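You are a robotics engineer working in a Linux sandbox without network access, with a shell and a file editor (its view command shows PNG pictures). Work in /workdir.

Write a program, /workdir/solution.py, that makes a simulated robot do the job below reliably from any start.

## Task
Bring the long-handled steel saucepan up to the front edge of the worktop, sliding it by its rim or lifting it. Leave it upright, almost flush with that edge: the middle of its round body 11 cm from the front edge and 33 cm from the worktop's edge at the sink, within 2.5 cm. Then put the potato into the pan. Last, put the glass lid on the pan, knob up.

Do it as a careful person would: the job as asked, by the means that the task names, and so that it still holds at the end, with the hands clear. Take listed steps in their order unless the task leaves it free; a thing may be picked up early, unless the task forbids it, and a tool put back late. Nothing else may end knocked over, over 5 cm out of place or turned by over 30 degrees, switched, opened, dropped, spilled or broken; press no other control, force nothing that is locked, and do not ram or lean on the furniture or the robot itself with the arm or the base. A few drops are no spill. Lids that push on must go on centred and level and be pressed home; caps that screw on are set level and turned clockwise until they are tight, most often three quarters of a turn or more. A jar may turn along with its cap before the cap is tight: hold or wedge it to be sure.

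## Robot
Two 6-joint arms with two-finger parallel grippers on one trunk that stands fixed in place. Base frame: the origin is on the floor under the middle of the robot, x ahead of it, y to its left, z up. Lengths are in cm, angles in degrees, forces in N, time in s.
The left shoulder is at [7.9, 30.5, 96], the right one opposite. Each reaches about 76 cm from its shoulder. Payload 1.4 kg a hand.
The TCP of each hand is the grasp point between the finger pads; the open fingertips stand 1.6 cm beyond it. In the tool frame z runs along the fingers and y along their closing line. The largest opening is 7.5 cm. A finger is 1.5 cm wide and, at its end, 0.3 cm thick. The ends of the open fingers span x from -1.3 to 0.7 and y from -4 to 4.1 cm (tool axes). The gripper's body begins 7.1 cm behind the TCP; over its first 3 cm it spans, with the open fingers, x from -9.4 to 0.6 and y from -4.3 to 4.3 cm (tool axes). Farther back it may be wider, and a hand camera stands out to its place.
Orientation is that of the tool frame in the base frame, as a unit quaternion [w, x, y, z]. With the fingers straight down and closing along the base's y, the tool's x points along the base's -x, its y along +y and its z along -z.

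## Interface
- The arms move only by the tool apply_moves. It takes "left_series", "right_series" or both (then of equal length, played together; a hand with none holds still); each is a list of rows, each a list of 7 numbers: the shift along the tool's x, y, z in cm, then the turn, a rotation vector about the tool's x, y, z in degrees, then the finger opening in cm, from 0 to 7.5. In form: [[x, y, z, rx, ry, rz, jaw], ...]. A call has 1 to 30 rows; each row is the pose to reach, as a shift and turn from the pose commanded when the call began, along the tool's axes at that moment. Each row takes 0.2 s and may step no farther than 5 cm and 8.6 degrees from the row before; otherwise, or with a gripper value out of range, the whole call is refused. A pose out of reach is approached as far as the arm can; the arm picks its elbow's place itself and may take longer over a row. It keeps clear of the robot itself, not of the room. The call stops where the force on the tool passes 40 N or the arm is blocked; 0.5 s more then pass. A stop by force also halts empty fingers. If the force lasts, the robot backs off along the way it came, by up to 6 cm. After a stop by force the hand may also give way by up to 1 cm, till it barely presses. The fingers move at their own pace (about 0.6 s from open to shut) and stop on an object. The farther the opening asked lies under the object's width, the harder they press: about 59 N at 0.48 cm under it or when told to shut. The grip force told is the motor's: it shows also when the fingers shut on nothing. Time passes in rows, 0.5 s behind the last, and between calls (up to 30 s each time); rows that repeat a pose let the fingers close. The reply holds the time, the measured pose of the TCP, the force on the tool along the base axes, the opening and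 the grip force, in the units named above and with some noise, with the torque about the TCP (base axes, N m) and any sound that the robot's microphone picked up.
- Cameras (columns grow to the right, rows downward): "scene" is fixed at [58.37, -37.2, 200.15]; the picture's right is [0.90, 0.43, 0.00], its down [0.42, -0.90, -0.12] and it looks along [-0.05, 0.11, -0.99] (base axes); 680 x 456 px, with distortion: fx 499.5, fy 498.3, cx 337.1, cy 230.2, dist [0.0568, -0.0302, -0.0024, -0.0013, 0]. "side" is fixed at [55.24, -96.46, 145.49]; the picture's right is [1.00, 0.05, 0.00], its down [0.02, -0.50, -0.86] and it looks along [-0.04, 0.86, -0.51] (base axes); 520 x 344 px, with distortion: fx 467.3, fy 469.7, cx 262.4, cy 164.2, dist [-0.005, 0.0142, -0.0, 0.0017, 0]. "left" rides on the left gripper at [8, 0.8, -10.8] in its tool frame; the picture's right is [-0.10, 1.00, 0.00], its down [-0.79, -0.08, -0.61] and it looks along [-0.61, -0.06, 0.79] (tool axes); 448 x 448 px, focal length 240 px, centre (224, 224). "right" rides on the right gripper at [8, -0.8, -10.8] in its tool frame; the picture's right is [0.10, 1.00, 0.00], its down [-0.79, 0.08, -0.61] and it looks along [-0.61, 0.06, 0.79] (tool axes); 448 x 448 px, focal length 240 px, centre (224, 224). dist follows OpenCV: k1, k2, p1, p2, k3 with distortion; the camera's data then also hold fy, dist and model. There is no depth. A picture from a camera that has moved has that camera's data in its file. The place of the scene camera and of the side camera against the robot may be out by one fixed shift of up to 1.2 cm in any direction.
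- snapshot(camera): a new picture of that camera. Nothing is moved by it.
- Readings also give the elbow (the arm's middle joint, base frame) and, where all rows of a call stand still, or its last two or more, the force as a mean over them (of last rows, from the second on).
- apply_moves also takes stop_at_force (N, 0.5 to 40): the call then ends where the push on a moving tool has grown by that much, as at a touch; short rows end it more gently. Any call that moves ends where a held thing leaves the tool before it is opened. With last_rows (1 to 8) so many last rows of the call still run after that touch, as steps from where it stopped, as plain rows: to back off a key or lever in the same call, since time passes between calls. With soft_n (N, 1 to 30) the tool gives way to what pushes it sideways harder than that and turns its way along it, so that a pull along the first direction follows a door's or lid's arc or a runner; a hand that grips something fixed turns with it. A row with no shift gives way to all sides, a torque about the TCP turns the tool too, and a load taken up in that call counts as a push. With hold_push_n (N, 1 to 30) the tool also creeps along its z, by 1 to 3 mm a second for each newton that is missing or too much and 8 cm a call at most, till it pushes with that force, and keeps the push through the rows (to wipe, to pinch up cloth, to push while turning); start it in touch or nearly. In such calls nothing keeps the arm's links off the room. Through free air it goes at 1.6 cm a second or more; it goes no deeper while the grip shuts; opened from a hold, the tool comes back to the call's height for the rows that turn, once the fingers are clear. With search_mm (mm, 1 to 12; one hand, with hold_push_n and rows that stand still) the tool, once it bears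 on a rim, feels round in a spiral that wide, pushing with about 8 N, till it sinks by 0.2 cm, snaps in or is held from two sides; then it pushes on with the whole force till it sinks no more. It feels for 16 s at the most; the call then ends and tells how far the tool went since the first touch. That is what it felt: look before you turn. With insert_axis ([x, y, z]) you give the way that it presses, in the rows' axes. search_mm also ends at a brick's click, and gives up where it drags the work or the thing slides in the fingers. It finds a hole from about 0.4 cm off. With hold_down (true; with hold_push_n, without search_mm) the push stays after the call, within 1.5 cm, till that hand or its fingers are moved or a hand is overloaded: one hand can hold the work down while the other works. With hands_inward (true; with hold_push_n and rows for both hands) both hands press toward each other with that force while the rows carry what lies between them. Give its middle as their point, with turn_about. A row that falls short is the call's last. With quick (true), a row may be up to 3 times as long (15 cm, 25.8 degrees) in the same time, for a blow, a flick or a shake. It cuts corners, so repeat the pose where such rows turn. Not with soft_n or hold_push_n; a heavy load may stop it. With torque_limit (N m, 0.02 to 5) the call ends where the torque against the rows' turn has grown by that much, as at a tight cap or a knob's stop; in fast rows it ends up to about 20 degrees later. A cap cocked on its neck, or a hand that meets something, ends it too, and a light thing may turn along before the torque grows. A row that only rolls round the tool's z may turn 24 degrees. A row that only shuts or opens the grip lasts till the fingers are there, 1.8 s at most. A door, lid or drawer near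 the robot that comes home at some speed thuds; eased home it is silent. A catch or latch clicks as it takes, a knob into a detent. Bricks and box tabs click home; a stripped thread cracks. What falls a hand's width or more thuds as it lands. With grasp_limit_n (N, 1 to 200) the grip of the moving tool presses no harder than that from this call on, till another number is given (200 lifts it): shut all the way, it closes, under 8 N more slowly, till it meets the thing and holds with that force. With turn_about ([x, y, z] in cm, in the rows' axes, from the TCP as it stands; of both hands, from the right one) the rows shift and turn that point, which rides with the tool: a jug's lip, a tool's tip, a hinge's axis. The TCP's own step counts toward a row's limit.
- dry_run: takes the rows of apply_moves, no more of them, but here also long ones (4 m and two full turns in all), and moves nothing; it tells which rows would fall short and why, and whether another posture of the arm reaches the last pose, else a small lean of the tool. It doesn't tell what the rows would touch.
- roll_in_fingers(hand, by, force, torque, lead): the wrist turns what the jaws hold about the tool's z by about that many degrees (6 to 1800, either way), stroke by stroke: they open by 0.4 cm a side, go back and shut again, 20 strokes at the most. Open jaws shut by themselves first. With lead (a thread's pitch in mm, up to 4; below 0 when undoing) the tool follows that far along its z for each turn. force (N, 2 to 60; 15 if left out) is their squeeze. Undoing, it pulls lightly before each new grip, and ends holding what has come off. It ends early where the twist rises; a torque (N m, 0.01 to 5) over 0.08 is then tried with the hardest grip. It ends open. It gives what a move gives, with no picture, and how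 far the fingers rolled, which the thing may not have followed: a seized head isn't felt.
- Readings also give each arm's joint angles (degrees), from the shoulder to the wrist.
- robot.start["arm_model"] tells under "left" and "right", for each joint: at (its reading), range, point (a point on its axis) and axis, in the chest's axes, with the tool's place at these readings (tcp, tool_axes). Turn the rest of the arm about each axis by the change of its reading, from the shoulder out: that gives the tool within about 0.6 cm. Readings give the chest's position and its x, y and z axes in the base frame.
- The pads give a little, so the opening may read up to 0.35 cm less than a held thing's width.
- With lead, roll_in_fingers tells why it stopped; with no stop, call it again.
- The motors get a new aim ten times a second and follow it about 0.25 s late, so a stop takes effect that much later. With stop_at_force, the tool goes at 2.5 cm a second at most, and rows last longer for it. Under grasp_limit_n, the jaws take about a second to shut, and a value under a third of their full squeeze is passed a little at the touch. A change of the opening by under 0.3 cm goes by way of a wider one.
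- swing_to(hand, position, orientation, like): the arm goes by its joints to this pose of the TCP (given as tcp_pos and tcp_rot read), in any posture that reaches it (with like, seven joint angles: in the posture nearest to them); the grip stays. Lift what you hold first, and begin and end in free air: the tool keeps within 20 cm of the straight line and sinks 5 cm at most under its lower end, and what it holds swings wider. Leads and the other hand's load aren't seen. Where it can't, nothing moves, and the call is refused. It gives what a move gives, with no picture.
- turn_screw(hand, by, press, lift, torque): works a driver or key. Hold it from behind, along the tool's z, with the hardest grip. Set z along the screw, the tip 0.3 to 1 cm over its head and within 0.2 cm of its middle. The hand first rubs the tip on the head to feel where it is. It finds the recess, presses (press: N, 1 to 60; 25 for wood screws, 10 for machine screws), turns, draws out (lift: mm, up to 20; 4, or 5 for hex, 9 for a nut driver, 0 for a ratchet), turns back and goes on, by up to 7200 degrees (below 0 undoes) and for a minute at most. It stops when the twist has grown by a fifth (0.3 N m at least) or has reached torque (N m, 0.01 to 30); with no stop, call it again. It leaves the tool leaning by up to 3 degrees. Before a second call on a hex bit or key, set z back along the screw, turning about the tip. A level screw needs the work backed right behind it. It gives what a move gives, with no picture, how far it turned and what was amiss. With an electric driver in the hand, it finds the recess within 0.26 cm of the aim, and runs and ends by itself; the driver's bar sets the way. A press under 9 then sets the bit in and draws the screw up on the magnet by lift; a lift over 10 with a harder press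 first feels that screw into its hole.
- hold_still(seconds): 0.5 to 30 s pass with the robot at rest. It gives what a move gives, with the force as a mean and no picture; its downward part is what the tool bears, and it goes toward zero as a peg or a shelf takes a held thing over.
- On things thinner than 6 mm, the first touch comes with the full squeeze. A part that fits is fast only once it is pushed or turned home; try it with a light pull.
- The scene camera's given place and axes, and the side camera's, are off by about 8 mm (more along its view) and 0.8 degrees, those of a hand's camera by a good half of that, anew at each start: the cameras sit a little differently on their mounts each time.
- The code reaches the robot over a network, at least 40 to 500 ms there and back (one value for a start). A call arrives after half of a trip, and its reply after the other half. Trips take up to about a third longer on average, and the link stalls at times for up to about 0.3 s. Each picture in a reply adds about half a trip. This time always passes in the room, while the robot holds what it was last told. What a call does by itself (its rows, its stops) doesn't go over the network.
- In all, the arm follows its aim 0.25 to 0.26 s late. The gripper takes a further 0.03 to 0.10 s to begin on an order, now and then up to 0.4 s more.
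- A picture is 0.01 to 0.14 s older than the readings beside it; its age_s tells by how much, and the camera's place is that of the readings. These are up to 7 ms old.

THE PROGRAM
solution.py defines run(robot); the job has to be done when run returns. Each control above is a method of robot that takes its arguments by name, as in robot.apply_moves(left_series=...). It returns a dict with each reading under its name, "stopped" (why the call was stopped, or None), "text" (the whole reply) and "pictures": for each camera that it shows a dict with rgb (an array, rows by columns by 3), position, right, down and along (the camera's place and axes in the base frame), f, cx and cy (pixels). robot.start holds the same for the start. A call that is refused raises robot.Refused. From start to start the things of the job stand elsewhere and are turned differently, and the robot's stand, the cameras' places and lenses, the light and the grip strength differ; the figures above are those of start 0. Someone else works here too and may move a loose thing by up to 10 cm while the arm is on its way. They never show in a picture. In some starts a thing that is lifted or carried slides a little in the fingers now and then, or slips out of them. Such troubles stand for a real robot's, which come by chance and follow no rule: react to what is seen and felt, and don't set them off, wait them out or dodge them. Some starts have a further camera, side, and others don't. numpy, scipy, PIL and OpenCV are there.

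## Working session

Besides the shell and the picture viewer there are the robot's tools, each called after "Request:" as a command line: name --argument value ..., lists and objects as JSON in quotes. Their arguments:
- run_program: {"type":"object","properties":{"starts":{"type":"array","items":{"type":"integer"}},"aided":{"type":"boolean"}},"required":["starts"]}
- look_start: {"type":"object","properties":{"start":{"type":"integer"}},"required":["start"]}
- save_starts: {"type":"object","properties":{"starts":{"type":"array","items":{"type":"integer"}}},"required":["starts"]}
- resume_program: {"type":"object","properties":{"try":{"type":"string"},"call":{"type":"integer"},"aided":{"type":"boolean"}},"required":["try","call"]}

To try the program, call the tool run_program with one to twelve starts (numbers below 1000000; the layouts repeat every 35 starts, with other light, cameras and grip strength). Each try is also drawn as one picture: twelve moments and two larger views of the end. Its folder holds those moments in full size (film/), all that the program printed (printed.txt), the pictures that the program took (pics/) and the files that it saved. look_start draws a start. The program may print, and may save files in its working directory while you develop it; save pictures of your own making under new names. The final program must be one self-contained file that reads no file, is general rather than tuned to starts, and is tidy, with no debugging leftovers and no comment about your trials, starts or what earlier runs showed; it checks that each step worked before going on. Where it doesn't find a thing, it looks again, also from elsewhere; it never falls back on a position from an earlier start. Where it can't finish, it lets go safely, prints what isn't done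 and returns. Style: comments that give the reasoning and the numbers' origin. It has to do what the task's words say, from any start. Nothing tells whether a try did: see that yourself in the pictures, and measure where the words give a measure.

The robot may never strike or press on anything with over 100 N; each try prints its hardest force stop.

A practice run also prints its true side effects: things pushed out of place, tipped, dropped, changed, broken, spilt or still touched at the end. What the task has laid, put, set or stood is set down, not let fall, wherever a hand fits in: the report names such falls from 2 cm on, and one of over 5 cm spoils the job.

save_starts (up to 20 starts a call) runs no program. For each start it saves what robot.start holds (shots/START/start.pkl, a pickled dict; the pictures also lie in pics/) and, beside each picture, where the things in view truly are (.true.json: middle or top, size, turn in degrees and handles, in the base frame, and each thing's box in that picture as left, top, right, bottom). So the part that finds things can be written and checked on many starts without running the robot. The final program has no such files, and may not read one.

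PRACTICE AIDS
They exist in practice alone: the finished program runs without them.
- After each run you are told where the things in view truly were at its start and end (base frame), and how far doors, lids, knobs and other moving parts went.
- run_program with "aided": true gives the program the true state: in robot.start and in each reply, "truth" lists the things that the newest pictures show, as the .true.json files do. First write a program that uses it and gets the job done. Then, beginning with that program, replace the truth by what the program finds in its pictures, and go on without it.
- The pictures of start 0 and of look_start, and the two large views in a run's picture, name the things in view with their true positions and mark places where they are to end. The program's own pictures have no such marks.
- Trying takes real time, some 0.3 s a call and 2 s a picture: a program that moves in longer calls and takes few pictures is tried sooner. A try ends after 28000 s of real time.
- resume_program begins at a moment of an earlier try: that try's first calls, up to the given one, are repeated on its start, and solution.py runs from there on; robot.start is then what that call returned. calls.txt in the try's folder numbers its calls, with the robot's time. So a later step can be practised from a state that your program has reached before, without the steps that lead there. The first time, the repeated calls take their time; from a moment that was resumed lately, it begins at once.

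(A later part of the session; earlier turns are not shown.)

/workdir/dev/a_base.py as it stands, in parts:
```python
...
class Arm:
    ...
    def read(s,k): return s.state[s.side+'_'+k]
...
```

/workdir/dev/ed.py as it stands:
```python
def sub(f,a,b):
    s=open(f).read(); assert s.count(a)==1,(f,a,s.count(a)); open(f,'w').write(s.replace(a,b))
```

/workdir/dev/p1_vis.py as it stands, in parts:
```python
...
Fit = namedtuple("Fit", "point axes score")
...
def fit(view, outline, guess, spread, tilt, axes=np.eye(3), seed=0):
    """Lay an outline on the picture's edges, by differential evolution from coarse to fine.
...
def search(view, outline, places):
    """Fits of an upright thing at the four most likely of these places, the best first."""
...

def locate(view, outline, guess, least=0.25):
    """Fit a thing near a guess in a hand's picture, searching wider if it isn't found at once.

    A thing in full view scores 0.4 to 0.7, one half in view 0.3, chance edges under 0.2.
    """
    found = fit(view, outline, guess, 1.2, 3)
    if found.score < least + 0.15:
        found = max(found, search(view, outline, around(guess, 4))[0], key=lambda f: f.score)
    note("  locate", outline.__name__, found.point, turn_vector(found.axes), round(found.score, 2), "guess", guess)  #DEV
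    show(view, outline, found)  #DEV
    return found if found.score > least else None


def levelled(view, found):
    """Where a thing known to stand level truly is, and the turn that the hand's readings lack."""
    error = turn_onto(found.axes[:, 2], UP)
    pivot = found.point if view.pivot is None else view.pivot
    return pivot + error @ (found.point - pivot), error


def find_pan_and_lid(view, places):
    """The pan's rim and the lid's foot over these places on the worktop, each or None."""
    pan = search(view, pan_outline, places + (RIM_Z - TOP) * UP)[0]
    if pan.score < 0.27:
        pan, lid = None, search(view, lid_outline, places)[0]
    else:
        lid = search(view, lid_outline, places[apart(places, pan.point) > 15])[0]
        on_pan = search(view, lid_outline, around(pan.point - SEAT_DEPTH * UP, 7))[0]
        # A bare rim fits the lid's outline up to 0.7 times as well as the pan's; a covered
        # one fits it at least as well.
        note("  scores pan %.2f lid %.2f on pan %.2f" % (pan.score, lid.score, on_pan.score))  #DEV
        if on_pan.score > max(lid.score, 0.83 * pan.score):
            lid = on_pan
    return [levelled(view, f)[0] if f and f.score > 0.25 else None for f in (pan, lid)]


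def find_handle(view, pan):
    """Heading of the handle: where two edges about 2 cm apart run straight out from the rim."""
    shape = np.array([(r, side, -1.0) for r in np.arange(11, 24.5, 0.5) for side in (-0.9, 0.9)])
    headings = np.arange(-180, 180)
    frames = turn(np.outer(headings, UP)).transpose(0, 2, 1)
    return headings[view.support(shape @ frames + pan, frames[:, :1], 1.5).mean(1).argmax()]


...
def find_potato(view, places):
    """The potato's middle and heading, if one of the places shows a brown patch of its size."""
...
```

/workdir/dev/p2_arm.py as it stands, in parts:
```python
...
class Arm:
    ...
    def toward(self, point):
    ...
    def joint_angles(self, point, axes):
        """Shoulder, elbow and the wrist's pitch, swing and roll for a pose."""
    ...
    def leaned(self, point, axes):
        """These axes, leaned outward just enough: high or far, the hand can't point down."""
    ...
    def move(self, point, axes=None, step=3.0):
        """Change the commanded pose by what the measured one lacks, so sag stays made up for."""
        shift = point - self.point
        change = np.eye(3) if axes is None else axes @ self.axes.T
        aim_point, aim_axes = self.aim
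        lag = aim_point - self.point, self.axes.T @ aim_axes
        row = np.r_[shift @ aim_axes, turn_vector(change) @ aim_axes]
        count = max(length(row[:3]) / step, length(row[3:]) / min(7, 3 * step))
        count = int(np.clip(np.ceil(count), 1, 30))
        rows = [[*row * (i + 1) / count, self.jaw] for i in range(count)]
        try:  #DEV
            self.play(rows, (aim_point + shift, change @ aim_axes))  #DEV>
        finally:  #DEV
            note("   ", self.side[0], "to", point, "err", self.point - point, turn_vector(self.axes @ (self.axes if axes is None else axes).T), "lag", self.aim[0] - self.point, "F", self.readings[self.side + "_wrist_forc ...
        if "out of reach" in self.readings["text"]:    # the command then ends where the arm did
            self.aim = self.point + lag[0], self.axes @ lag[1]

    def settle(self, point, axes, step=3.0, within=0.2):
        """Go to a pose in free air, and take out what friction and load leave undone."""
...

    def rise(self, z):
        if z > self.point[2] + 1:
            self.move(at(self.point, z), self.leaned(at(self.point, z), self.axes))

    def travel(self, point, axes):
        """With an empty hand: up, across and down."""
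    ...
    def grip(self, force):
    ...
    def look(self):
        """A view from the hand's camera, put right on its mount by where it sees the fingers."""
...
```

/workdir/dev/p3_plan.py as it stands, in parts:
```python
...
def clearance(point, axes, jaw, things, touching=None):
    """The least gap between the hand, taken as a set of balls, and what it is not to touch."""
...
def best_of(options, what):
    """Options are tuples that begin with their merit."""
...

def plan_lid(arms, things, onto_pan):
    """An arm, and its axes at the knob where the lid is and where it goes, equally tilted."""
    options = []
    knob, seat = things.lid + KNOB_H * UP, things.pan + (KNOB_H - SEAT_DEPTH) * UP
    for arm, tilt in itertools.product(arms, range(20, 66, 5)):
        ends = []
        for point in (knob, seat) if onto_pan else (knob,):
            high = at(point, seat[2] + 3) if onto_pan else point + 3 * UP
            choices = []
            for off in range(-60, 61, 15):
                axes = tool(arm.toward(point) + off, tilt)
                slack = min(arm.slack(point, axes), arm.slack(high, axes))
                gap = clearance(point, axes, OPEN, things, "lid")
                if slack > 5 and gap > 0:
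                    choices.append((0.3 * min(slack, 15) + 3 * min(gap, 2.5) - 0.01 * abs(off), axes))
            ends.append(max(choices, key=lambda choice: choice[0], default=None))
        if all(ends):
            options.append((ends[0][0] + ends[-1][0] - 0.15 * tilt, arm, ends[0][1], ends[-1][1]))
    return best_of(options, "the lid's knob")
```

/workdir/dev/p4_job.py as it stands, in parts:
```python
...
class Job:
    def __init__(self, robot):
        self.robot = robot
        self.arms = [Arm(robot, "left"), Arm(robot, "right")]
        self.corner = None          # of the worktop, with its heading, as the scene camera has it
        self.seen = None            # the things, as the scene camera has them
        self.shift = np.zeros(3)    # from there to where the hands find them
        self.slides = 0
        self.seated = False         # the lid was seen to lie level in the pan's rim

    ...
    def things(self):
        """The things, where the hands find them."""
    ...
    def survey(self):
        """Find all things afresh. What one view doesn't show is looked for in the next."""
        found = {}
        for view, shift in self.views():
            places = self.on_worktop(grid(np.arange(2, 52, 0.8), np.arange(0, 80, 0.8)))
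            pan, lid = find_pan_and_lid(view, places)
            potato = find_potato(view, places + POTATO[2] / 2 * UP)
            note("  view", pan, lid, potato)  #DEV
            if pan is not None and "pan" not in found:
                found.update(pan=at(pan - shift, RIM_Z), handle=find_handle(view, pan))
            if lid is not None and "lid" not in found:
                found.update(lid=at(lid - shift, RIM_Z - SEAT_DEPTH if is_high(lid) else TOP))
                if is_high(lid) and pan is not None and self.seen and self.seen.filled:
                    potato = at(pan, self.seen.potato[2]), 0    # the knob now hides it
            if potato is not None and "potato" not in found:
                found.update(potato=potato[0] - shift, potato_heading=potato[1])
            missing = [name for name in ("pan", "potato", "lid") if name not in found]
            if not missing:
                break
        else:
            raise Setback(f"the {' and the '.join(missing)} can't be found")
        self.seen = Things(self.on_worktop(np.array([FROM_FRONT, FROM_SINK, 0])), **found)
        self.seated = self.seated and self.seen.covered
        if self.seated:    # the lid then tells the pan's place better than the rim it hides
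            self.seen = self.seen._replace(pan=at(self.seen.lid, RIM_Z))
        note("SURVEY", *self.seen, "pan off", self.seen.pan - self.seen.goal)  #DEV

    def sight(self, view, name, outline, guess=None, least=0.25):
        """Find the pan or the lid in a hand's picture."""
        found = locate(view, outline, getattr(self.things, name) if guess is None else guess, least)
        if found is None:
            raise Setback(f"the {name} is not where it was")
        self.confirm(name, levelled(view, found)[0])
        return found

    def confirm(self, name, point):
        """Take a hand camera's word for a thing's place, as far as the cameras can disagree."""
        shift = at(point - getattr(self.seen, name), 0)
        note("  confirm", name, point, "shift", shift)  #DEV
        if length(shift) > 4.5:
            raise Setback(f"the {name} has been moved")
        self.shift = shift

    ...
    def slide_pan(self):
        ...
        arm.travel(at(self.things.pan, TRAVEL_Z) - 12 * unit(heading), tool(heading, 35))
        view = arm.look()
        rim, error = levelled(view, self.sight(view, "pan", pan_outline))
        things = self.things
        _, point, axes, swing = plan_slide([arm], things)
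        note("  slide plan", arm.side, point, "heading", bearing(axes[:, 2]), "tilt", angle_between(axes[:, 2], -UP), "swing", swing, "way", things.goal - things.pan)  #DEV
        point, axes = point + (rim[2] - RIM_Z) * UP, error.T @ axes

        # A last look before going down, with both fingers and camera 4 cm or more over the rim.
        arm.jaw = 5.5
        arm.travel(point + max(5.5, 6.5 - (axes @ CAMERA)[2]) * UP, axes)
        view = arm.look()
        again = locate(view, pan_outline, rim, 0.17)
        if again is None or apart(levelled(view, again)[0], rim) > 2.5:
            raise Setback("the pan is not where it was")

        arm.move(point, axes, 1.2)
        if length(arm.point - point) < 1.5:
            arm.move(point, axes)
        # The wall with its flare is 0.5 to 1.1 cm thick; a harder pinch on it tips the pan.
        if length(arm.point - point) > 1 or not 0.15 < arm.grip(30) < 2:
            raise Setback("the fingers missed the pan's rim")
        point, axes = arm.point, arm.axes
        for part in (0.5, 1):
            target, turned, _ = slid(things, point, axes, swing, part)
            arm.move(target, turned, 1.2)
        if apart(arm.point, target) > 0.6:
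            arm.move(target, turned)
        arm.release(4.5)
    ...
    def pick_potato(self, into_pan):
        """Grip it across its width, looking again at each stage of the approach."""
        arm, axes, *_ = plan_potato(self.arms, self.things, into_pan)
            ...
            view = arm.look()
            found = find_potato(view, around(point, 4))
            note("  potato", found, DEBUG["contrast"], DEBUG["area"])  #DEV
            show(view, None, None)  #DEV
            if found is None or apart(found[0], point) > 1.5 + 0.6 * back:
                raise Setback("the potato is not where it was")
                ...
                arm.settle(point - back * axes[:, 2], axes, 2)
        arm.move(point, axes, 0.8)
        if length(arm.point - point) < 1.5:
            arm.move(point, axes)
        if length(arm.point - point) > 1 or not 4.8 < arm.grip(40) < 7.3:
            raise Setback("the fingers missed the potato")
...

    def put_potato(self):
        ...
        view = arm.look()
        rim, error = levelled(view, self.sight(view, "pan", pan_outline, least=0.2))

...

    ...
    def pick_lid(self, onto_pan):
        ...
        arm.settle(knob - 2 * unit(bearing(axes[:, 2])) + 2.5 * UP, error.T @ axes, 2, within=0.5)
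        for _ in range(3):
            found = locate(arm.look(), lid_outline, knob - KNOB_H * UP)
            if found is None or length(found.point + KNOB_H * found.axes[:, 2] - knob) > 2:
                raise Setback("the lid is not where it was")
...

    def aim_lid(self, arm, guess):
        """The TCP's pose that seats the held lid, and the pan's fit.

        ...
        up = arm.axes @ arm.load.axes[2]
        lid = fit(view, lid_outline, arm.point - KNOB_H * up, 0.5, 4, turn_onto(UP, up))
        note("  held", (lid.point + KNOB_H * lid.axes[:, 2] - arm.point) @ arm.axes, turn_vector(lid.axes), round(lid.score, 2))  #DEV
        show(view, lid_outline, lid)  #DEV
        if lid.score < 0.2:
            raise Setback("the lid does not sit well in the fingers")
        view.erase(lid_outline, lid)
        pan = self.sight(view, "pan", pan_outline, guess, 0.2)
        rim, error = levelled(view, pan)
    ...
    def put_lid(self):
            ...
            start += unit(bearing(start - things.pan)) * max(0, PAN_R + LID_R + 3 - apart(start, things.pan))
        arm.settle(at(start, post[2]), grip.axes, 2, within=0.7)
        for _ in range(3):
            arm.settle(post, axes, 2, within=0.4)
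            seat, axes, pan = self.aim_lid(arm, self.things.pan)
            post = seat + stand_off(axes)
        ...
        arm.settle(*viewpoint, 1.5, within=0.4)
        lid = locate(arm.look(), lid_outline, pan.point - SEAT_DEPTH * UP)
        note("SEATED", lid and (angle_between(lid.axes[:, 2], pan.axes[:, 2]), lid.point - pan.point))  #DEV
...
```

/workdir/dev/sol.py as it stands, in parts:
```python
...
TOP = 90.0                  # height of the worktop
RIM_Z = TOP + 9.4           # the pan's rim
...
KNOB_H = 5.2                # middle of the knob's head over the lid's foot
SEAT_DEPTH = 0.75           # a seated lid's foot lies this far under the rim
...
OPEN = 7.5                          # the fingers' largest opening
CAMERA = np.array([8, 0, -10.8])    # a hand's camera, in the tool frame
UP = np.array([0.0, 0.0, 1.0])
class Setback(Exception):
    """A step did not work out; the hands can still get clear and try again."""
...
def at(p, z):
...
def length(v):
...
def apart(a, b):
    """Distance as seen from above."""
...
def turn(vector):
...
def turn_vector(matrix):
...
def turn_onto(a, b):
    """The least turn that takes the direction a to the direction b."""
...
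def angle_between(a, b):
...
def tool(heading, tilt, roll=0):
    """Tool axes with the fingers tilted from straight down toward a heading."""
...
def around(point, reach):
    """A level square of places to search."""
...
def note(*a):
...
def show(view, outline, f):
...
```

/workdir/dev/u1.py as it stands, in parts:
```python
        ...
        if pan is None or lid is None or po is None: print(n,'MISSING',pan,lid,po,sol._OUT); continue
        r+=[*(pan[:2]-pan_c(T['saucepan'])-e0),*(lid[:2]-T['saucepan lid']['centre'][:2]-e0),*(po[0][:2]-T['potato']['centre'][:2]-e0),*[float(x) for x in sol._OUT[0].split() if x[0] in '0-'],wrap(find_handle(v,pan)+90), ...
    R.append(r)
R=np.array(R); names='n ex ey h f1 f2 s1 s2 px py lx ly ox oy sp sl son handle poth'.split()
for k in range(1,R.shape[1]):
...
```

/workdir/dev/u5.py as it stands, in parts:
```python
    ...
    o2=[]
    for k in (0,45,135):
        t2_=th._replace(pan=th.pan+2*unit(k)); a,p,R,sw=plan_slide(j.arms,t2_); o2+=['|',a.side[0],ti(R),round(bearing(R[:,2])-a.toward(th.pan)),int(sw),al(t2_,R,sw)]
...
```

```bash
cd /workdir/dev; python3 - <<'E'
from ed import sub
s=open('p1_vis.py').read()
a=s.index('def locate('); b=s.index('def levelled(')
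s=s[:a]+'''def locate(view, outline, guess, axes=np.eye(3), reach=0, least=0.25):
    """Fit a thing at a guess in a hand's picture, else within reach of it; None if it isn't there.

    Neighbouring hoops can be mistaken for each other, so the best of three fits is taken,
    from tight to loose. A thing in full view scores 0.4 to 0.7, chance edges under 0.15.
    """
    fits = [fit(view, outline, guess, spread, 3 * spread, axes, seed)
            for seed, spread in enumerate((0.4, 0.7, 1.2))]
    if reach and max(found.score for found in fits) < 0.4:
        fits += search(view, outline, around(guess, reach))
    best = max(fits, key=lambda found: found.score)
    note("  locate", outline.__name__, best.point, turn_vector(best.axes), np.array([f.score for f in fits]), "guess", guess)  #DEV
    show(view, outline, best)  #DEV
    return best if best.score > least else None


'''+s[b:]
a=s.index('def find_pan_and_lid('); b=s.index('def find_handle(')
s=s[:a]+'''def find_pan_and_lid(view, places):
    """The pan's rim and the lid's foot over these places on the worktop, each or None.

    Each fits the other's outline about two thirds as well as its own, so they are chosen
    as a pair: side by side, else the lid on the pan.
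    """
    pans = [pan for pan in search(view, pan_outline, places + (RIM_Z - TOP) * UP) if pan.score > 0.2]
    lids = [lid for lid in search(view, lid_outline, places) if lid.score > 0.27]
    pairs = [(pan, lid) for pan in pans for lid in lids if apart(pan.point, lid.point) > 15]
    note("  scores", np.array([f.score for f in pans]), np.array([f.score for f in lids]))  #DEV
    if not pairs and pans:
        lid = search(view, lid_outline, around(pans[0].point - SEAT_DEPTH * UP, 7))[0]
        note("  on pan", lid.score)  #DEV
        if lid.score > max([0.83 * pans[0].score] + [other.score for other in lids]):
            pairs = [(pans[0], lid)]
    pairs = pairs or [(pan, None) for pan in pans] + [(None, lid) for lid in lids] + [(None, None)]
    best = max(pairs, key=lambda pair: sum(found.score for found in pair if found))
    return [found and levelled(view, found)[0] for found in best]


'''+s[b:]
open('p1_vis.py','w').write(s)

sub('p2_arm.py','''        """Change the commanded pose by what the measured one lacks, so sag stays made up for."""
        shift = point - self.point
        change = np.eye(3) if axes is None else axes @ self.axes.T
''','''        """Change the commanded pose by what the measured one lacks, so sag stays made up for."""
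        axes = self.axes if axes is None else axes
        roll = self.joint_angles(self.point, self.axes)[4] - self.joint_angles(point, axes)[4]
        if abs(roll) > 150:    # the shorter way round may lead through the wrist's stop
            self.move(self.point, self.axes @ turn([0, 0, np.sign(roll) * 90]))
        shift, change = point - self.point, axes @ self.axes.T
''')
sub('p2_arm.py','''    def rise(self, z):''','''    def reach_in(self, point, axes, step):
        """Go down to a pose and tell if it was reached. A hand that lands early isn't pushed on."""
        self.move(point, axes, step)
        for within in (0.25, 0.6):
            if length(self.point - point) > within and self.point[2] < point[2] + 1.5:
                self.move(point, axes)
        return length(self.point - point) < 1

    def rise(self, z):''')

s=open('p3_plan.py').read()
a=s.index('def plan_lid(')
s=s[:a]+'''def plan_lid(arms, things, onto_pan):
    """An arm, and its axes at the knob where the lid is and where it goes, equally tilted.

    Beyond a tilt of 45 degrees the camera sinks toward the lid's plane and sees it poorly.
    """
    options = []
    knob, seat = things.lid + KNOB_H * UP, things.pan + (KNOB_H - SEAT_DEPTH) * UP
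    for arm, tilt in itertools.product(arms, range(26, 63, 2)):
        ends = []
        for point in (knob, seat) if onto_pan else (knob,):
            choices = []
            for off in range(-60, 61, 15):
                axes = tool(arm.toward(point) + off, tilt)
                slack = min(arm.slack(point, axes), arm.slack(point + 2 * UP, axes))
                gap = clearance(point, axes, OPEN, things, "lid") if slack > 3 else 0
                if gap > 0:
                    choices.append((0.3 * min(slack, 15) + 3 * min(gap, 2.5) - 0.01 * abs(off), axes))
            ends.append(max(choices, key=lambda choice: choice[0], default=None))
        if all(ends):
            merit = ends[0][0] + ends[-1][0] - 0.1 * tilt - 0.5 * max(tilt - 45, 0)
            options.append((merit, arm, ends[0][1], ends[-1][1]))
    return best_of(options, "the lid's knob")


'''
open('p3_plan.py','w').write(s)

f='p4_job.py'
sub(f,'''        found = {}
        for view, shift''','''        self.shift = self.shift / 2    # it may hold a move that a thing made between two looks
        found = {}
        for view, shift''')
sub(f,'''    def sight(self, view, name, outline, guess=None, least=0.25):
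        """Find the pan or the lid in a hand's picture."""
        found = locate(view, outline, getattr(self.things, name) if guess is None else guess, least)''','''    def sight(self, view, name, outline, least=0.25):
        """Find the pan or the lid in a hand's picture."""
        found = locate(view, outline, getattr(self.things, name), reach=7, least=least)''')
sub(f,'''        if length(shift) > 4.5:
''','''        if length(shift) > self.leeway:
            self.leeway += 1    # if it keeps happening, the cameras do disagree that much
''')
sub(f,'''        self.slides = 0
''','''        self.leeway = 4.5           # the most that shift is believed to be
        self.slides = 0
''')
sub(f,'''        # A last look before going down, with both fingers and camera 4 cm or more over the rim.
        arm.jaw = 5.5
        arm.travel(point + max(5.5, 6.5 - (axes @ CAMERA)[2]) * UP, axes)
        view = arm.look()
        again = locate(view, pan_outline, rim, 0.17)
''','''        # A last look before going down, from 5 cm over the rim; only part of it is in view.
        arm.jaw = 5.5
        arm.travel(point + at(-4 * axes[:, 2], max(5.5, 7 - (axes @ CAMERA)[2])), axes)
        view = arm.look()
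        again = locate(view, pan_outline, arm.point + (rim - arm.point) @ error, error.T, least=0.14)
''')
sub(f,'''        arm.move(point, axes, 1.2)
        if length(arm.point - point) < 1.5:
            arm.move(point, axes)
        # The wall''','''        # The wall''')
sub(f,'''if length(arm.point - point) > 1 or not 0.15''','''if not arm.reach_in(point, axes, 1.2) or not 0.15''')
sub(f,'''        arm.move(point, axes, 0.8)
        if length(arm.point - point) < 1.5:
            arm.move(point, axes)
        if length(arm.point - point) > 1 or''','''        if not arm.reach_in(point, axes, 0.8) or''')
sub(f,'''find_potato(view, around(point, 4))''','''find_potato(view, around(point, 3 + back / 2))''')
sub(f,'''> 1.5 + 0.6 * back:''','''> 1.5 + back:''')
sub(f,'''        for _ in range(3):
            found = locate(arm.look(), lid_outline, knob - KNOB_H * UP)
''','''        found = Fit(knob - KNOB_H * error[2], error.T, 0)
        for _ in range(3):
            found = locate(arm.look(), lid_outline, found.point, found.axes)
''')
sub(f,'''        lid = fit(view, lid_outline, arm.point - KNOB_H * up, 0.5, 4, turn_onto(UP, up))
        note("  held", (lid.point + KNOB_H * lid.axes[:, 2] - arm.point) @ arm.axes, turn_vector(lid.axes), round(lid.score, 2))  #DEV
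        show(view, lid_outline, lid)  #DEV
        if lid.score < 0.2:
            raise Setback("the lid does not sit well in the fingers")
''','''        lid = locate(view, lid_outline, arm.point - KNOB_H * up, turn_onto(UP, up))
        if lid is None:
            raise Setback("the lid does not sit well in the fingers")
        note("  held", (lid.point + KNOB_H * lid.axes[:, 2] - arm.point) @ arm.axes, angle_between(up, lid.axes[:, 2]))  #DEV
''')
sub(f,'def aim_lid(self, arm, guess):','def aim_lid(self, arm):')
sub(f,'pan_outline, guess, 0.2)','pan_outline, least=0.2)')
sub(f,'self.aim_lid(arm, self.things.pan)','self.aim_lid(arm)')
sub(f,'''        arm.settle(at(start, post[2]), grip.axes, 2, within=0.7)
''','''        high = at(start, post[2] + 1.5)    # with room for the lid to tilt, if the hand has to lean
        arm.settle(high, arm.leaned(high, grip.axes), 2, within=0.7)
''')
sub(f,'''lid = locate(arm.look(), lid_outline, pan.point - SEAT_DEPTH * UP)''','''lid = locate(arm.look(), lid_outline, pan.point - SEAT_DEPTH * UP, pan.axes)''')
E
sh mk.sh; sed -i 's/for k in (0,45,135)/for k in ()/' u5.py; python3 u5.py | awk '{print $1,$2,$3,$4,$(NF-4),$(NF-3),$(NF-2)}' | paste - - - ; sed -i "s/,\*\[float(x) for x in sol._OUT\[0\].split() if x\[0\] in '0-'\]//; s/ sp sl son / /" u1.py; python3 u1.py all | tail -11
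```

```text
0 [ 44. -20.] lid r 34	1 [ 44. -10.] lid l 46	2 [39. 15.] 0 lid l 26
3 [ 49. -10.] lid l 52	4 [44. 0.] 0 lid l 34	5 [44. 0.] 0 lid l 34
6 [ 44. -15.] lid r 42	7 [44. -5.] 1 lid l 40	8 [49. 5.] 0 lid l 36
9 [44. 0.] 0 lid l 34	10 [ 39. -15.] lid r 34	11 [49. -5.] 0 lid l 46
12 [ 44. -10.] lid l 46	13 [44. 0.] 1 lid l 34	14 [39. 25.] 0 lid l 26
15 [ 44. -20.] lid r 36	16 [44. 0.] 0 lid l 34	17 [44. -5.] 0 lid l 40
18 [ 49. -15.] lid r 44	19 [44. 0.] 0 lid l 34	20 [44. 0.] 0 lid l 34
21 [49. 5.] 1 lid l 36	22 [ 44. -15.] lid r 38	23 [ 44. -20.] lid r 36
24 [ 39. -15.] lid r 34	25 [ 44. -15.] lid r 42	26 [ 44. -15.] lid r 42
27 [39. 15.] 0 lid l 26	28 [44. 0.] 0 lid l 34	29 [44. 0.] 0 lid l 34
30 [ 44. -10.] lid l 46	31 [39. 5.] 0 lid l 26	32 [ 49. -10.] lid l 52
33 [49. -5.] 0 lid l 46	34 [44. 0.] 1 lid l 34	
s2 med 0.12 low [(28, 0.07), (9, 0.07), (229, 0.08)] high [(21, 0.27), (37, 0.29), (31, 0.3)]
px med 0.16 low [(209, -0.73), (13, -0.64), (211, -0.6)] high [(224, 1.08), (216, 1.23), (26, 1.28)]
py med 0.11 low [(225, -1.04), (7, -0.65), (222, -0.63)] high [(2, 0.9), (20, 1.07), (241, 1.19)]
lx med 0.01 low [(226, -1.07), (13, -1.05), (211, -0.96)] high [(23, 1.06), (26, 1.14), (216, 1.54)]
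ly med 0.31 low [(225, -0.9), (222, -0.76), (112, -0.75)] high [(202, 1.66), (20, 1.77), (224, 1.97)]
ox med -0.01 low [(211, -0.5), (218, -0.46), (231, -0.45)] high [(34, 0.45), (224, 0.53), (200, 1.17)]
oy med 0.06 low [(237, -0.23), (29, -0.2), (27, -0.16)] high [(214, 0.47), (2, 0.48), (20, 0.49)]
handle med -1.00 low [(225, -3.0), (0, -2.0), (23, -2.0)] high [(253, 1.0), (119, 1.0), (209, 2.0)]
poth med -5.77 low [(200, -48.98), (9, -11.48), (208, -9.72)] high [(26, -1.81), (234, -0.31), (23, 6.81)]
ratio [(3, 0.18), (36, 0.18), (20, 0.18), (26, 0.19), (232, 0.19)]
ratio [(232, 0.35), (21, 0.38), (31, 0.39), (22, 0.41), (215, 0.45)]
```

```bash
cd /workdir/dev; ls; wc -l p?_*.py tail.py; cat p0_head.py p1_vis.py
```

```text
a_base.py
bak1
c1.py
c2.py
c3.py
c4.py
common.py
e1.py
e2.py
e3.py
ed.py
kin.py
lid.png
lid.txt
mk.sh
mot.py
o.png
ov.py
ov0.png
ov1.png
ov2.png
ov3.png
ov4.png
p0_head.py
p1_vis.py
p2_arm.py
p3_plan.py
p4_job.py
pan.png
pan.txt
pv.py
s1.py
s2.py
s3.py
s4.py
s5.py
sb.sh
sol.py
t1.py
t2.py
t3.py
t4.py
t5.py
tail.py
u1.py
u2.py
u3.py
u4.py
u5.py
v1.png
v1.py
v2.png
v2.py
v3.py
v4.py
v5.py
v6.py
vis0.py
vis1.py
  103 p0_head.py
  316 p1_vis.py
  169 p2_arm.py
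  177 p3_plan.py
  359 p4_job.py
   29 tail.py
 1153 total
"""Slide the saucepan to the worktop's front edge, put the potato in it and put the lid on.

The fixed scene camera tells where things lie against the worktop's edges. It is good to
2 or 3 cm against the robot, so every grip and every set-down is aimed with the hand's own
camera. After each step the arms move out of view and a new look decides the next step; a
slip, or a thing that someone has moved, thus simply leads to the step that mends it.

Lengths are in cm and angles in degrees, in the base frame unless said otherwise.
"""
import itertools
from collections import namedtuple

import cv2
import numpy as np
from scipy.spatial.transform import Rotation

# Sizes of the things, as measured on them.
TOP = 90.0                  # height of the worktop
RIM_Z = TOP + 9.4           # the pan's rim
FLOOR_Z = TOP + 0.5         # the pan's inner floor
PAN_R, WALL_R = 8.9, 8.4    # the pan's flared rim and its wall
HANDLE_END = 25.5           # from the middle of the pan's body
LID_R = 9.0
KNOB_H = 5.2                # middle of the knob's head over the lid's foot
SEAT_DEPTH = 0.75           # a seated lid's foot lies this far under the rim
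POTATO = np.array([9.1, 6.6, 5.3])

# The task's place for the pan: from the front edge and from the edge at the sink.
FROM_FRONT, FROM_SINK = 11.0, 33.0

OPEN = 7.5                          # the fingers' largest opening
CAMERA = np.array([8, 0, -10.8])    # a hand's camera, in the tool frame
UP = np.array([0.0, 0.0, 1.0])


class Setback(Exception):
    """A step did not work out; the hands can still get clear and try again."""


# ---------------------------------------------------------------- geometry

def unit(heading):
    return np.array([np.cos(np.radians(heading)), np.sin(np.radians(heading)), 0.0])


def bearing(v):
    return np.degrees(np.arctan2(v[1], v[0]))


def wrap(angle):
    return (angle + 180) % 360 - 180


def at(p, z):
    return np.array([p[0], p[1], z], float)


def length(v):
    return np.linalg.norm(v, axis=-1)


def apart(a, b):
    """Distance as seen from above."""
    return length((a - b)[..., :2])


def turn(vector):
    return Rotation.from_rotvec(vector, degrees=True).as_matrix()


def turn_vector(matrix):
    return Rotation.from_matrix(matrix).as_rotvec(degrees=True)


def turn_onto(a, b):
    """The least turn that takes the direction a to the direction b."""
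    return Rotation.align_vectors([b], [a])[0].as_matrix()


def angle_between(a, b):
    return np.degrees(np.arctan2(length(np.cross(a, b)), a @ b))


def tool(heading, tilt, roll=0):
    """Tool axes with the fingers tilted from straight down toward a heading."""
    return Rotation.from_euler("ZYZ", [heading, 180 - tilt, -roll], degrees=True).as_matrix()


def to_segment(points, a, b):
    t = np.clip((points - a) @ (b - a) / max((b - a) @ (b - a), 1e-9), 0, 1)
    return length(points - a - np.multiply.outer(t, b - a))


def grid(xs, ys):
    return np.array([(x, y, 0) for x in xs for y in ys], float)


def around(point, reach):
    """A level square of places to search."""
    steps = np.arange(-reach, reach + 0.1, 0.5)
    return point + grid(steps, steps)


# ---------------------------------------------------------------- pictures

Fit = namedtuple("Fit", "point axes score")


class View:
    """A picture with its camera. Pixels are complex numbers: column + row * 1j.

    A hand's picture has a pivot, the TCP: the readings are nearly right there, but the hand
    is truly turned some degrees about it.
    """

    def __init__(self, picture, pivot=None):
        self.rgb = np.asarray(picture["rgb"], np.float32)
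        self.eye = np.array(picture["position"], float)
        self.axes = np.array([picture["right"], picture["down"], picture["along"]], float)
        self.lens = np.array([[picture["f"], 0, picture["cx"] - 0.5],
                              [0, picture.get("fy", picture["f"]), picture["cy"] - 0.5],
                              [0, 0, 1]])
        self.dist = np.array(picture.get("dist", np.zeros(5)), float)
        self.pivot = pivot
        self.blurs = (1.5, 0.7) if pivot is None else (6, 3, 1.5, 0.7)

        # Edges as squared complex gradients, which drops their sign: steel is now lighter,
        # now darker than what lies behind it. Only what stands out from the gradients
        # round it counts, so that a faint sharp edge outweighs a strong soft shadow.
        log = cv2.GaussianBlur(np.log(self.rgb + 25), (0, 0), 0.6)
        square = (((cv2.Scharr(log, -1, 1, 0) + 1j * cv2.Scharr(log, -1, 0, 1)) / 32) ** 2).mean(2)
        size = np.abs(square).astype(np.float32) + 1e-9
        nearby = cv2.GaussianBlur(size, (0, 0), 1.5)
        grain = 0.012 ** 2
        self.sharp = square / size * np.maximum(size - nearby, 0) / (nearby + grain)
        self.fields = {}

    def project(self, points):
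        local = (points - self.eye) @ self.axes.T
        depth = np.maximum(local[..., 2], 0.1)
        x, y = local[..., 0] / depth, local[..., 1] / depth
        if self.dist.any():
            k1, k2, p1, p2, k3 = self.dist
            r = np.minimum(x * x + y * y, 1.5)    # the polynomial folds back outside the picture
            gain = 1 + r * (k1 + r * (k2 + r * k3))
            x, y = (x * gain + 2 * p1 * x * y + p2 * (r + 2 * x * x),
                    y * gain + p1 * (r + 2 * y * y) + 2 * p2 * x * y)
        return self.lens[0, 0] * x + self.lens[0, 2] + 1j * (self.lens[1, 1] * y + self.lens[1, 2])

    def sample(self, image, points):
        """The image's values at a 2-D array of points; NaN outside the picture."""
        px = self.project(points).astype(np.complex64)
        return cv2.remap(image, px.real.copy(), px.imag.copy(), cv2.INTER_LINEAR,
                         borderValue=(np.nan,) * 4)

    def erase(self, outline, found):
        """Forget the edges of a thing, so that they aren't taken for those of another."""
        rows = outline((self.eye - found.point) @ found.axes)
        ends = (self.project((rows[:, :3] + d * rows[:, 3:]) @ found.axes.T + found.point)
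                for d in (-0.6, 0.6))
        keep = np.ones(self.sharp.shape, np.uint8)
        for a, b in zip(*ends):
            cv2.line(keep, (round(a.real), round(a.imag)), (round(b.real), round(b.imag)), 0, 7)
        self.sharp, self.fields = self.sharp * keep, {}

    def support(self, points, tangents, blur):
        """About 1 where an edge runs along the tangent within blur pixels, about 0 elsewhere."""
        if blur not in self.fields:
            planes = np.dstack([self.sharp.real, self.sharp.imag]).astype(np.float32)
            planes = cv2.GaussianBlur(planes, (0, 0), blur) * np.float32(1.25 * np.hypot(blur, 0.7))
            planes = cv2.resize(planes, None, fx=3, fy=3, interpolation=cv2.INTER_CUBIC)
            field = planes[..., 0] + 1j * planes[..., 1]
            field[[0, -1]] = field[:, [0, -1]] = 0
            self.fields[blur] = field / np.maximum(1, np.abs(field) / 1.2)
        field = self.fields[blur]
        px = self.project(points)
        along = self.project(points + 0.05 * tangents) - px
        columns = np.clip(3 * px.real + 1.5, 0, field.shape[1] - 1).astype(int)
        rows = np.clip(3 * px.imag + 1.5, 0, field.shape[0] - 1).astype(int)
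        return -(field[rows, columns] * np.conj(along) / (along + 1e-9)).real


# An outline gives the edges that a thing shows to an eye, as rows of point and tangent,
# all in the thing's own frame. Radii and heights were measured in close-up pictures.

def hoop(eye, radius, z, count, part="all", tube=0.0):
    """A level circle, or with tube the silhouette of a rounded one."""
    a = np.arange(count) * 2 * np.pi / count
    points = np.c_[radius * np.cos(a), radius * np.sin(a), np.full(count, z)]
    tangents = np.c_[-np.sin(a), np.cos(a), np.zeros(count)]
    sight = eye - points
    outward = np.cross(tangents, sight)
    rows = np.c_[points + tube * outward / length(outward)[:, None], tangents]
    near = (sight * points)[:, :2].sum(1) > 0
    through_rim = length((points - sight * z / max(eye[2] - z, 0.1))[:, :2]) < PAN_R - 0.15
    return rows[{"all": slice(None), "near": near, "far": ~near, "inside": through_rim}[part]]


def pan_outline(eye):
    """Rim, floor, foot and the wall's two flanks; the origin is the middle of the rim."""
    half = np.arccos(min(8.49 / length(eye[:2]), 1))
    sides = np.radians(bearing(eye)) + np.array([-half, half] if half else [])
    flanks = [[8.49 * np.cos(a), 8.49 * np.sin(a), z, 0, 0, 1] for a in sides for z in range(-8, -1)]
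    return np.vstack([hoop(eye, 8.85, -0.05, 64), hoop(eye, 8.33, -0.62, 48, "inside"),
                      hoop(eye, 8.11, -8.89, 40, "inside"), hoop(eye, 8.04, -9.21, 32, "near"),
                      np.reshape(flanks, (-1, 6))])


def lid_outline(eye):
    """Steel ring, stem and knob; the origin is the middle of the lid's foot."""
    return np.vstack([hoop(eye, 9.0, 0.75, 48, "near"), hoop(eye, 8.95, 1.12, 48),
                      hoop(eye, 8.22, 1.38, 48), hoop(eye, 7.9, 1.08, 48, "far"),
                      hoop(eye, 1.15, 3.17, 16, "near"), hoop(eye, 1.42, KNOB_H, 32, tube=0.62)])


def finger_outline(_eye):
    """The silhouette of the fully open fingers, in the tool frame."""
    corners = np.array([(-3.6, 3.77, -3), (-0.5, 3.77, 1.65), (0.6, 3.77, 1.65), (0.6, 4.09, 1.65),
                        (0.6, 4.4, -0.25), (0.6, 4.98, -2), (0.6, 6.24, -5)])
    rows = []
    for a, b in zip(corners, corners[1:]):
        count = int(np.clip(length(b - a) / 0.3, 2, 10))
        rows += [[*(a + (b - a) * (i + 0.5) / count), *(b - a) / length(b - a)] for i in range(count)]
    return np.vstack([rows, np.array(rows) * [1, -1, 1, 1, -1, 1]])


def fit(view, outline, guess, spread, tilt, axes=np.eye(3), seed=0):
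    """Lay an outline on the picture's edges, by differential evolution from coarse to fine.

    spread (cm) and tilt (degrees) are the standard deviations of the guess.
    """
    rng = np.random.default_rng(seed)
    lever = np.zeros(3) if view.pivot is None else guess - view.pivot

    def poses(genes):
        turns = genes[:, 3:] * tilt
        points = guess + genes[:, :3] * spread + np.cross(np.radians(turns), lever)
        return points, turn(turns * [1, 1, 0]) @ axes

    def rate(genes, rows, blur):
        points, frames = poses(genes)
        # Seen edge-on, hoops shrink to a line that any straight edge would bear out. No
        # camera is brought within 3 cm of their plane, so such poses don't count.
        height = abs(((view.eye - points) * frames[..., 2]).sum(1))
        frames = frames.transpose(0, 2, 1)
        support = view.support(rows[:, :3] @ frames + points[:, None], rows[:, 3:] @ frames, blur)
        return support.mean(1) * np.clip(height - 2.5, 0, 1) - 0.003 * (genes ** 2).sum(1)

    size = 40 if view.pivot is None else 100
    genes = rng.normal(size=(25 * size, 6))
    best = Fit(guess, axes, 0)
    for blur in view.blurs:
        rows = outline((view.eye - best.point) @ best.axes)
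        scores = rate(genes, rows, blur)
        keep = np.argsort(-scores)[:size]
        genes, scores = genes[keep], scores[keep]
        for _ in range(25):
            a, b = rng.integers(size, size=(2, size))
            leaders = np.argsort(-scores)[rng.integers(size // 5, size=size)]
            step = rng.uniform(0.3, 1, (size, 1)) * (genes[leaders] - genes + genes[a] - genes[b])
            young = genes + step + rng.normal(size=genes.shape) * 0.003 * blur
            young_scores = rate(young, rows, blur)
            better = young_scores > scores
            genes[better], scores[better] = young[better], young_scores[better]
        points, frames = poses(genes)
        best = Fit(points[scores.argmax()], frames[scores.argmax()], scores.max())
    return best


def search(view, outline, places):
    """Fits of an upright thing at the four most likely of these places, the best first."""
    rows = outline(view.eye - places.mean(0))[::2]
    scores = view.support(rows[:, :3] + places[:, None], rows[:, 3:], view.blurs[0]).mean(1)
    spread, tilt = ([0.7, 0.7, 0], 0) if view.pivot is None else (1.5, 3)
    fits = []
    for _ in range(4):
        place = places[scores.argmax()]
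        scores[apart(places, place) < 3] = -1
        fits.append(fit(view, outline, place, spread, tilt))
    return sorted(fits, key=lambda found: -found.score)


def locate(view, outline, guess, axes=np.eye(3), reach=0, least=0.25):
    """Fit a thing at a guess in a hand's picture, else within reach of it; None if it isn't there.

    Neighbouring hoops can be mistaken for each other, so the best of three fits is taken,
    from tight to loose. A thing in full view scores 0.4 to 0.7, chance edges under 0.15.
    """
    fits = [fit(view, outline, guess, spread, 3 * spread, axes, seed)
            for seed, spread in enumerate((0.4, 0.7, 1.2))]
    if reach and max(found.score for found in fits) < 0.4:
        fits += search(view, outline, around(guess, reach))
    best = max(fits, key=lambda found: found.score)
    note("  locate", outline.__name__, best.point, turn_vector(best.axes), np.array([f.score for f in fits]), "guess", guess)  #DEV
    show(view, outline, best)  #DEV
    return best if best.score > least else None


def levelled(view, found):
    """Where a thing known to stand level truly is, and the turn that the hand's readings lack."""
    error = turn_onto(found.axes[:, 2], UP)
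    pivot = found.point if view.pivot is None else view.pivot
    return pivot + error @ (found.point - pivot), error


def find_pan_and_lid(view, places):
    """The pan's rim and the lid's foot over these places on the worktop, each or None.

    Each fits the other's outline about two thirds as well as its own, so they are chosen
    as a pair: side by side, else the lid on the pan.
    """
    pans = [pan for pan in search(view, pan_outline, places + (RIM_Z - TOP) * UP) if pan.score > 0.2]
    lids = [lid for lid in search(view, lid_outline, places) if lid.score > 0.27]
    pairs = [(pan, lid) for pan in pans for lid in lids if apart(pan.point, lid.point) > 15]
    note("  scores", np.array([f.score for f in pans]), np.array([f.score for f in lids]))  #DEV
    if not pairs and pans:
        lid = search(view, lid_outline, around(pans[0].point - SEAT_DEPTH * UP, 7))[0]
        note("  on pan", lid.score)  #DEV
        if lid.score > max([0.83 * pans[0].score] + [other.score for other in lids]):
            pairs = [(pans[0], lid)]
    pairs = pairs or [(pan, None) for pan in pans] + [(None, lid) for lid in lids] + [(None, None)]
    best = max(pairs, key=lambda pair: sum(found.score for found in pair if found))
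    return [found and levelled(view, found)[0] for found in best]


def find_handle(view, pan):
    """Heading of the handle: where two edges about 2 cm apart run straight out from the rim."""
    shape = np.array([(r, side, -1.0) for r in np.arange(11, 24.5, 0.5) for side in (-0.9, 0.9)])
    headings = np.arange(-180, 180)
    frames = turn(np.outer(headings, UP)).transpose(0, 2, 1)
    return headings[view.support(shape @ frames + pan, frames[:, :1], 1.5).mean(1).argmax()]


def find_corner(view):
    """Where the front edge meets the line of the sink's edge, and the worktop's heading.

    Both are straight steps from the pale worktop to something with little blue in it: the
    wooden floor, the dark sink. The pale side must be 4 cm wide, which rules out the
    dishwasher's handle, and about as pale as the worktop, which rules out the colander.
    """
    blue = np.log(view.rgb[..., 2] + 25)
    ahead = view.sample(blue, grid(range(45, 80, 2), range(-40, 60, 2))[None] + TOP * UP)
    blue = np.maximum(blue, np.nanpercentile(ahead, 70) - 0.7)

    def steps(origin, inward, offsets, along, span):
        points = origin + offsets[:, None, None] * inward + span[None, :, None] * along
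        dark, *pale = (view.sample(blue, points + d * inward) for d in (-0.3, 0.3, 1.5, 2.8, 4))
        return np.tanh(np.nan_to_num(np.min(pale, axis=0) - dark).clip(0) / 0.5).mean(1)

    xs, ys, origin = np.arange(15, 60, 0.2), np.arange(-80, 30, 0.2), TOP * UP
    fronts = {heading: steps(origin, unit(heading), xs, unit(heading + 90), np.arange(-70, 70))
              for heading in np.arange(-5, 5.1, 0.25)}
    heading = max(fronts, key=lambda h: fronts[h].max())
    origin = origin + xs[fronts[heading].argmax()] * unit(heading)
    sink = steps(origin, unit(heading + 90), ys, unit(heading), np.arange(9, 44, 0.5))
    DEBUG.update(front=fronts[heading], sink=sink)  #DEV
    if fronts[heading].max() < 0.1 or sink.max() < 0.15:
        return None
    # Measured against the edges themselves, the steps in the picture lie this far off.
    return origin + ys[sink.argmax()] * unit(heading + 90) - [0.35, -0.4, 0], heading


def find_potato(view, places):
    """The potato's middle and heading, if one of the places shows a brown patch of its size."""
    log = np.log(cv2.GaussianBlur(view.rgb, (0, 0), 0.8) + 8)
    pale = (log.min(2) >= np.percentile(log.min(2), 70)) & (view.rgb.max(2) < 250)
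    log -= np.median(log[pale], axis=0) if pale.any() else 0    # the worktop is the white card
    red, green, blue = log.transpose(2, 0, 1)
    yellow = (red + green) / 2 - blue
    brown = np.clip(yellow, 0, 0.45) * (abs(red - green - 0.3) < 0.3)    # not red, not green

    def discs(middles, radii, count):
        """Circles round each middle, square to the line of sight."""
        sight = (middles - view.eye) / length(middles - view.eye)[:, None]
        u = np.cross(view.axes[1], sight)
        u /= length(u)[:, None]
        a = np.arange(count)[:, None] * 2 * np.pi / count
        spokes = u[:, None] * np.cos(a) + np.cross(sight, u)[:, None] * np.sin(a)
        return [middles[:, None] + radius * spokes for radius in radii]

    inner, outer = (view.sample(brown, disc) for disc in discs(places, (1.9, 5.7), 16))
    contrast = np.nan_to_num(inner).mean(1) - np.nan_to_num(outer, nan=0.3).mean(1)
    if contrast.max() < 0.14:
        return None
    middle = places[contrast.argmax()]

    # The outline is the closed path round the middle along which yellow falls and blue
    # rises most, found by dynamic programming over three laps.
    radii = np.arange(1.8, 6.2, 0.06)
    jump = 0.012 * np.subtract.outer(radii, radii) ** 2 / 0.06 ** 2
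    for _ in range(2):
        points = np.concatenate(discs(middle[None], radii, 72)).transpose(1, 0, 2)
        change = np.gradient(view.sample(blue - 2 * yellow, points), axis=1)
        gain = np.tanh(np.nan_to_num(change) / 0.3)
        total, trail = np.zeros(len(radii)), []
        for spoke in np.tile(gain, (3, 1)):
            trail.append((total - jump).argmax(1))
            total = (total - jump).max(1) + spoke
        path = [total.argmax()]
        for back in trail[:0:-1]:
            path.append(back[path[-1]])
        border = points[np.arange(72), path[::-1][72:144]]
        wedges = length(np.cross(border - middle, np.roll(border, 1, 0) - middle))
        ray = np.average(border + np.roll(border, 1, 0) + middle, 0, wedges) / 3 - view.eye
        middle = view.eye + ray * (middle[2] - view.eye[2]) / ray[2]
    if not 22 < wedges.sum() / 2 < 62:    # it shows 27 cm2 end on and 50 cm2 from above
        return None

    # Seen aslant, its height stretches the outline away from the camera; take that out.
    rays = border - view.eye
    flat = (rays[:, :2] / rays[:, 2:] * (middle[2] - view.eye[2])).astype(np.float32)
    m = cv2.moments(flat)
    slant = complex(*ray[:2]) / ray[2] * POTATO[2] / 4
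    heading = np.angle(complex(m["mu20"] - m["mu02"], 2 * m["mu11"]) / m["m00"] - slant ** 2, True) / 2
    DEBUG.update(border=border, contrast=contrast.max(), area=wedges.sum() / 2)  #DEV
    return middle, heading


DEBUG = {}  #DEV
```

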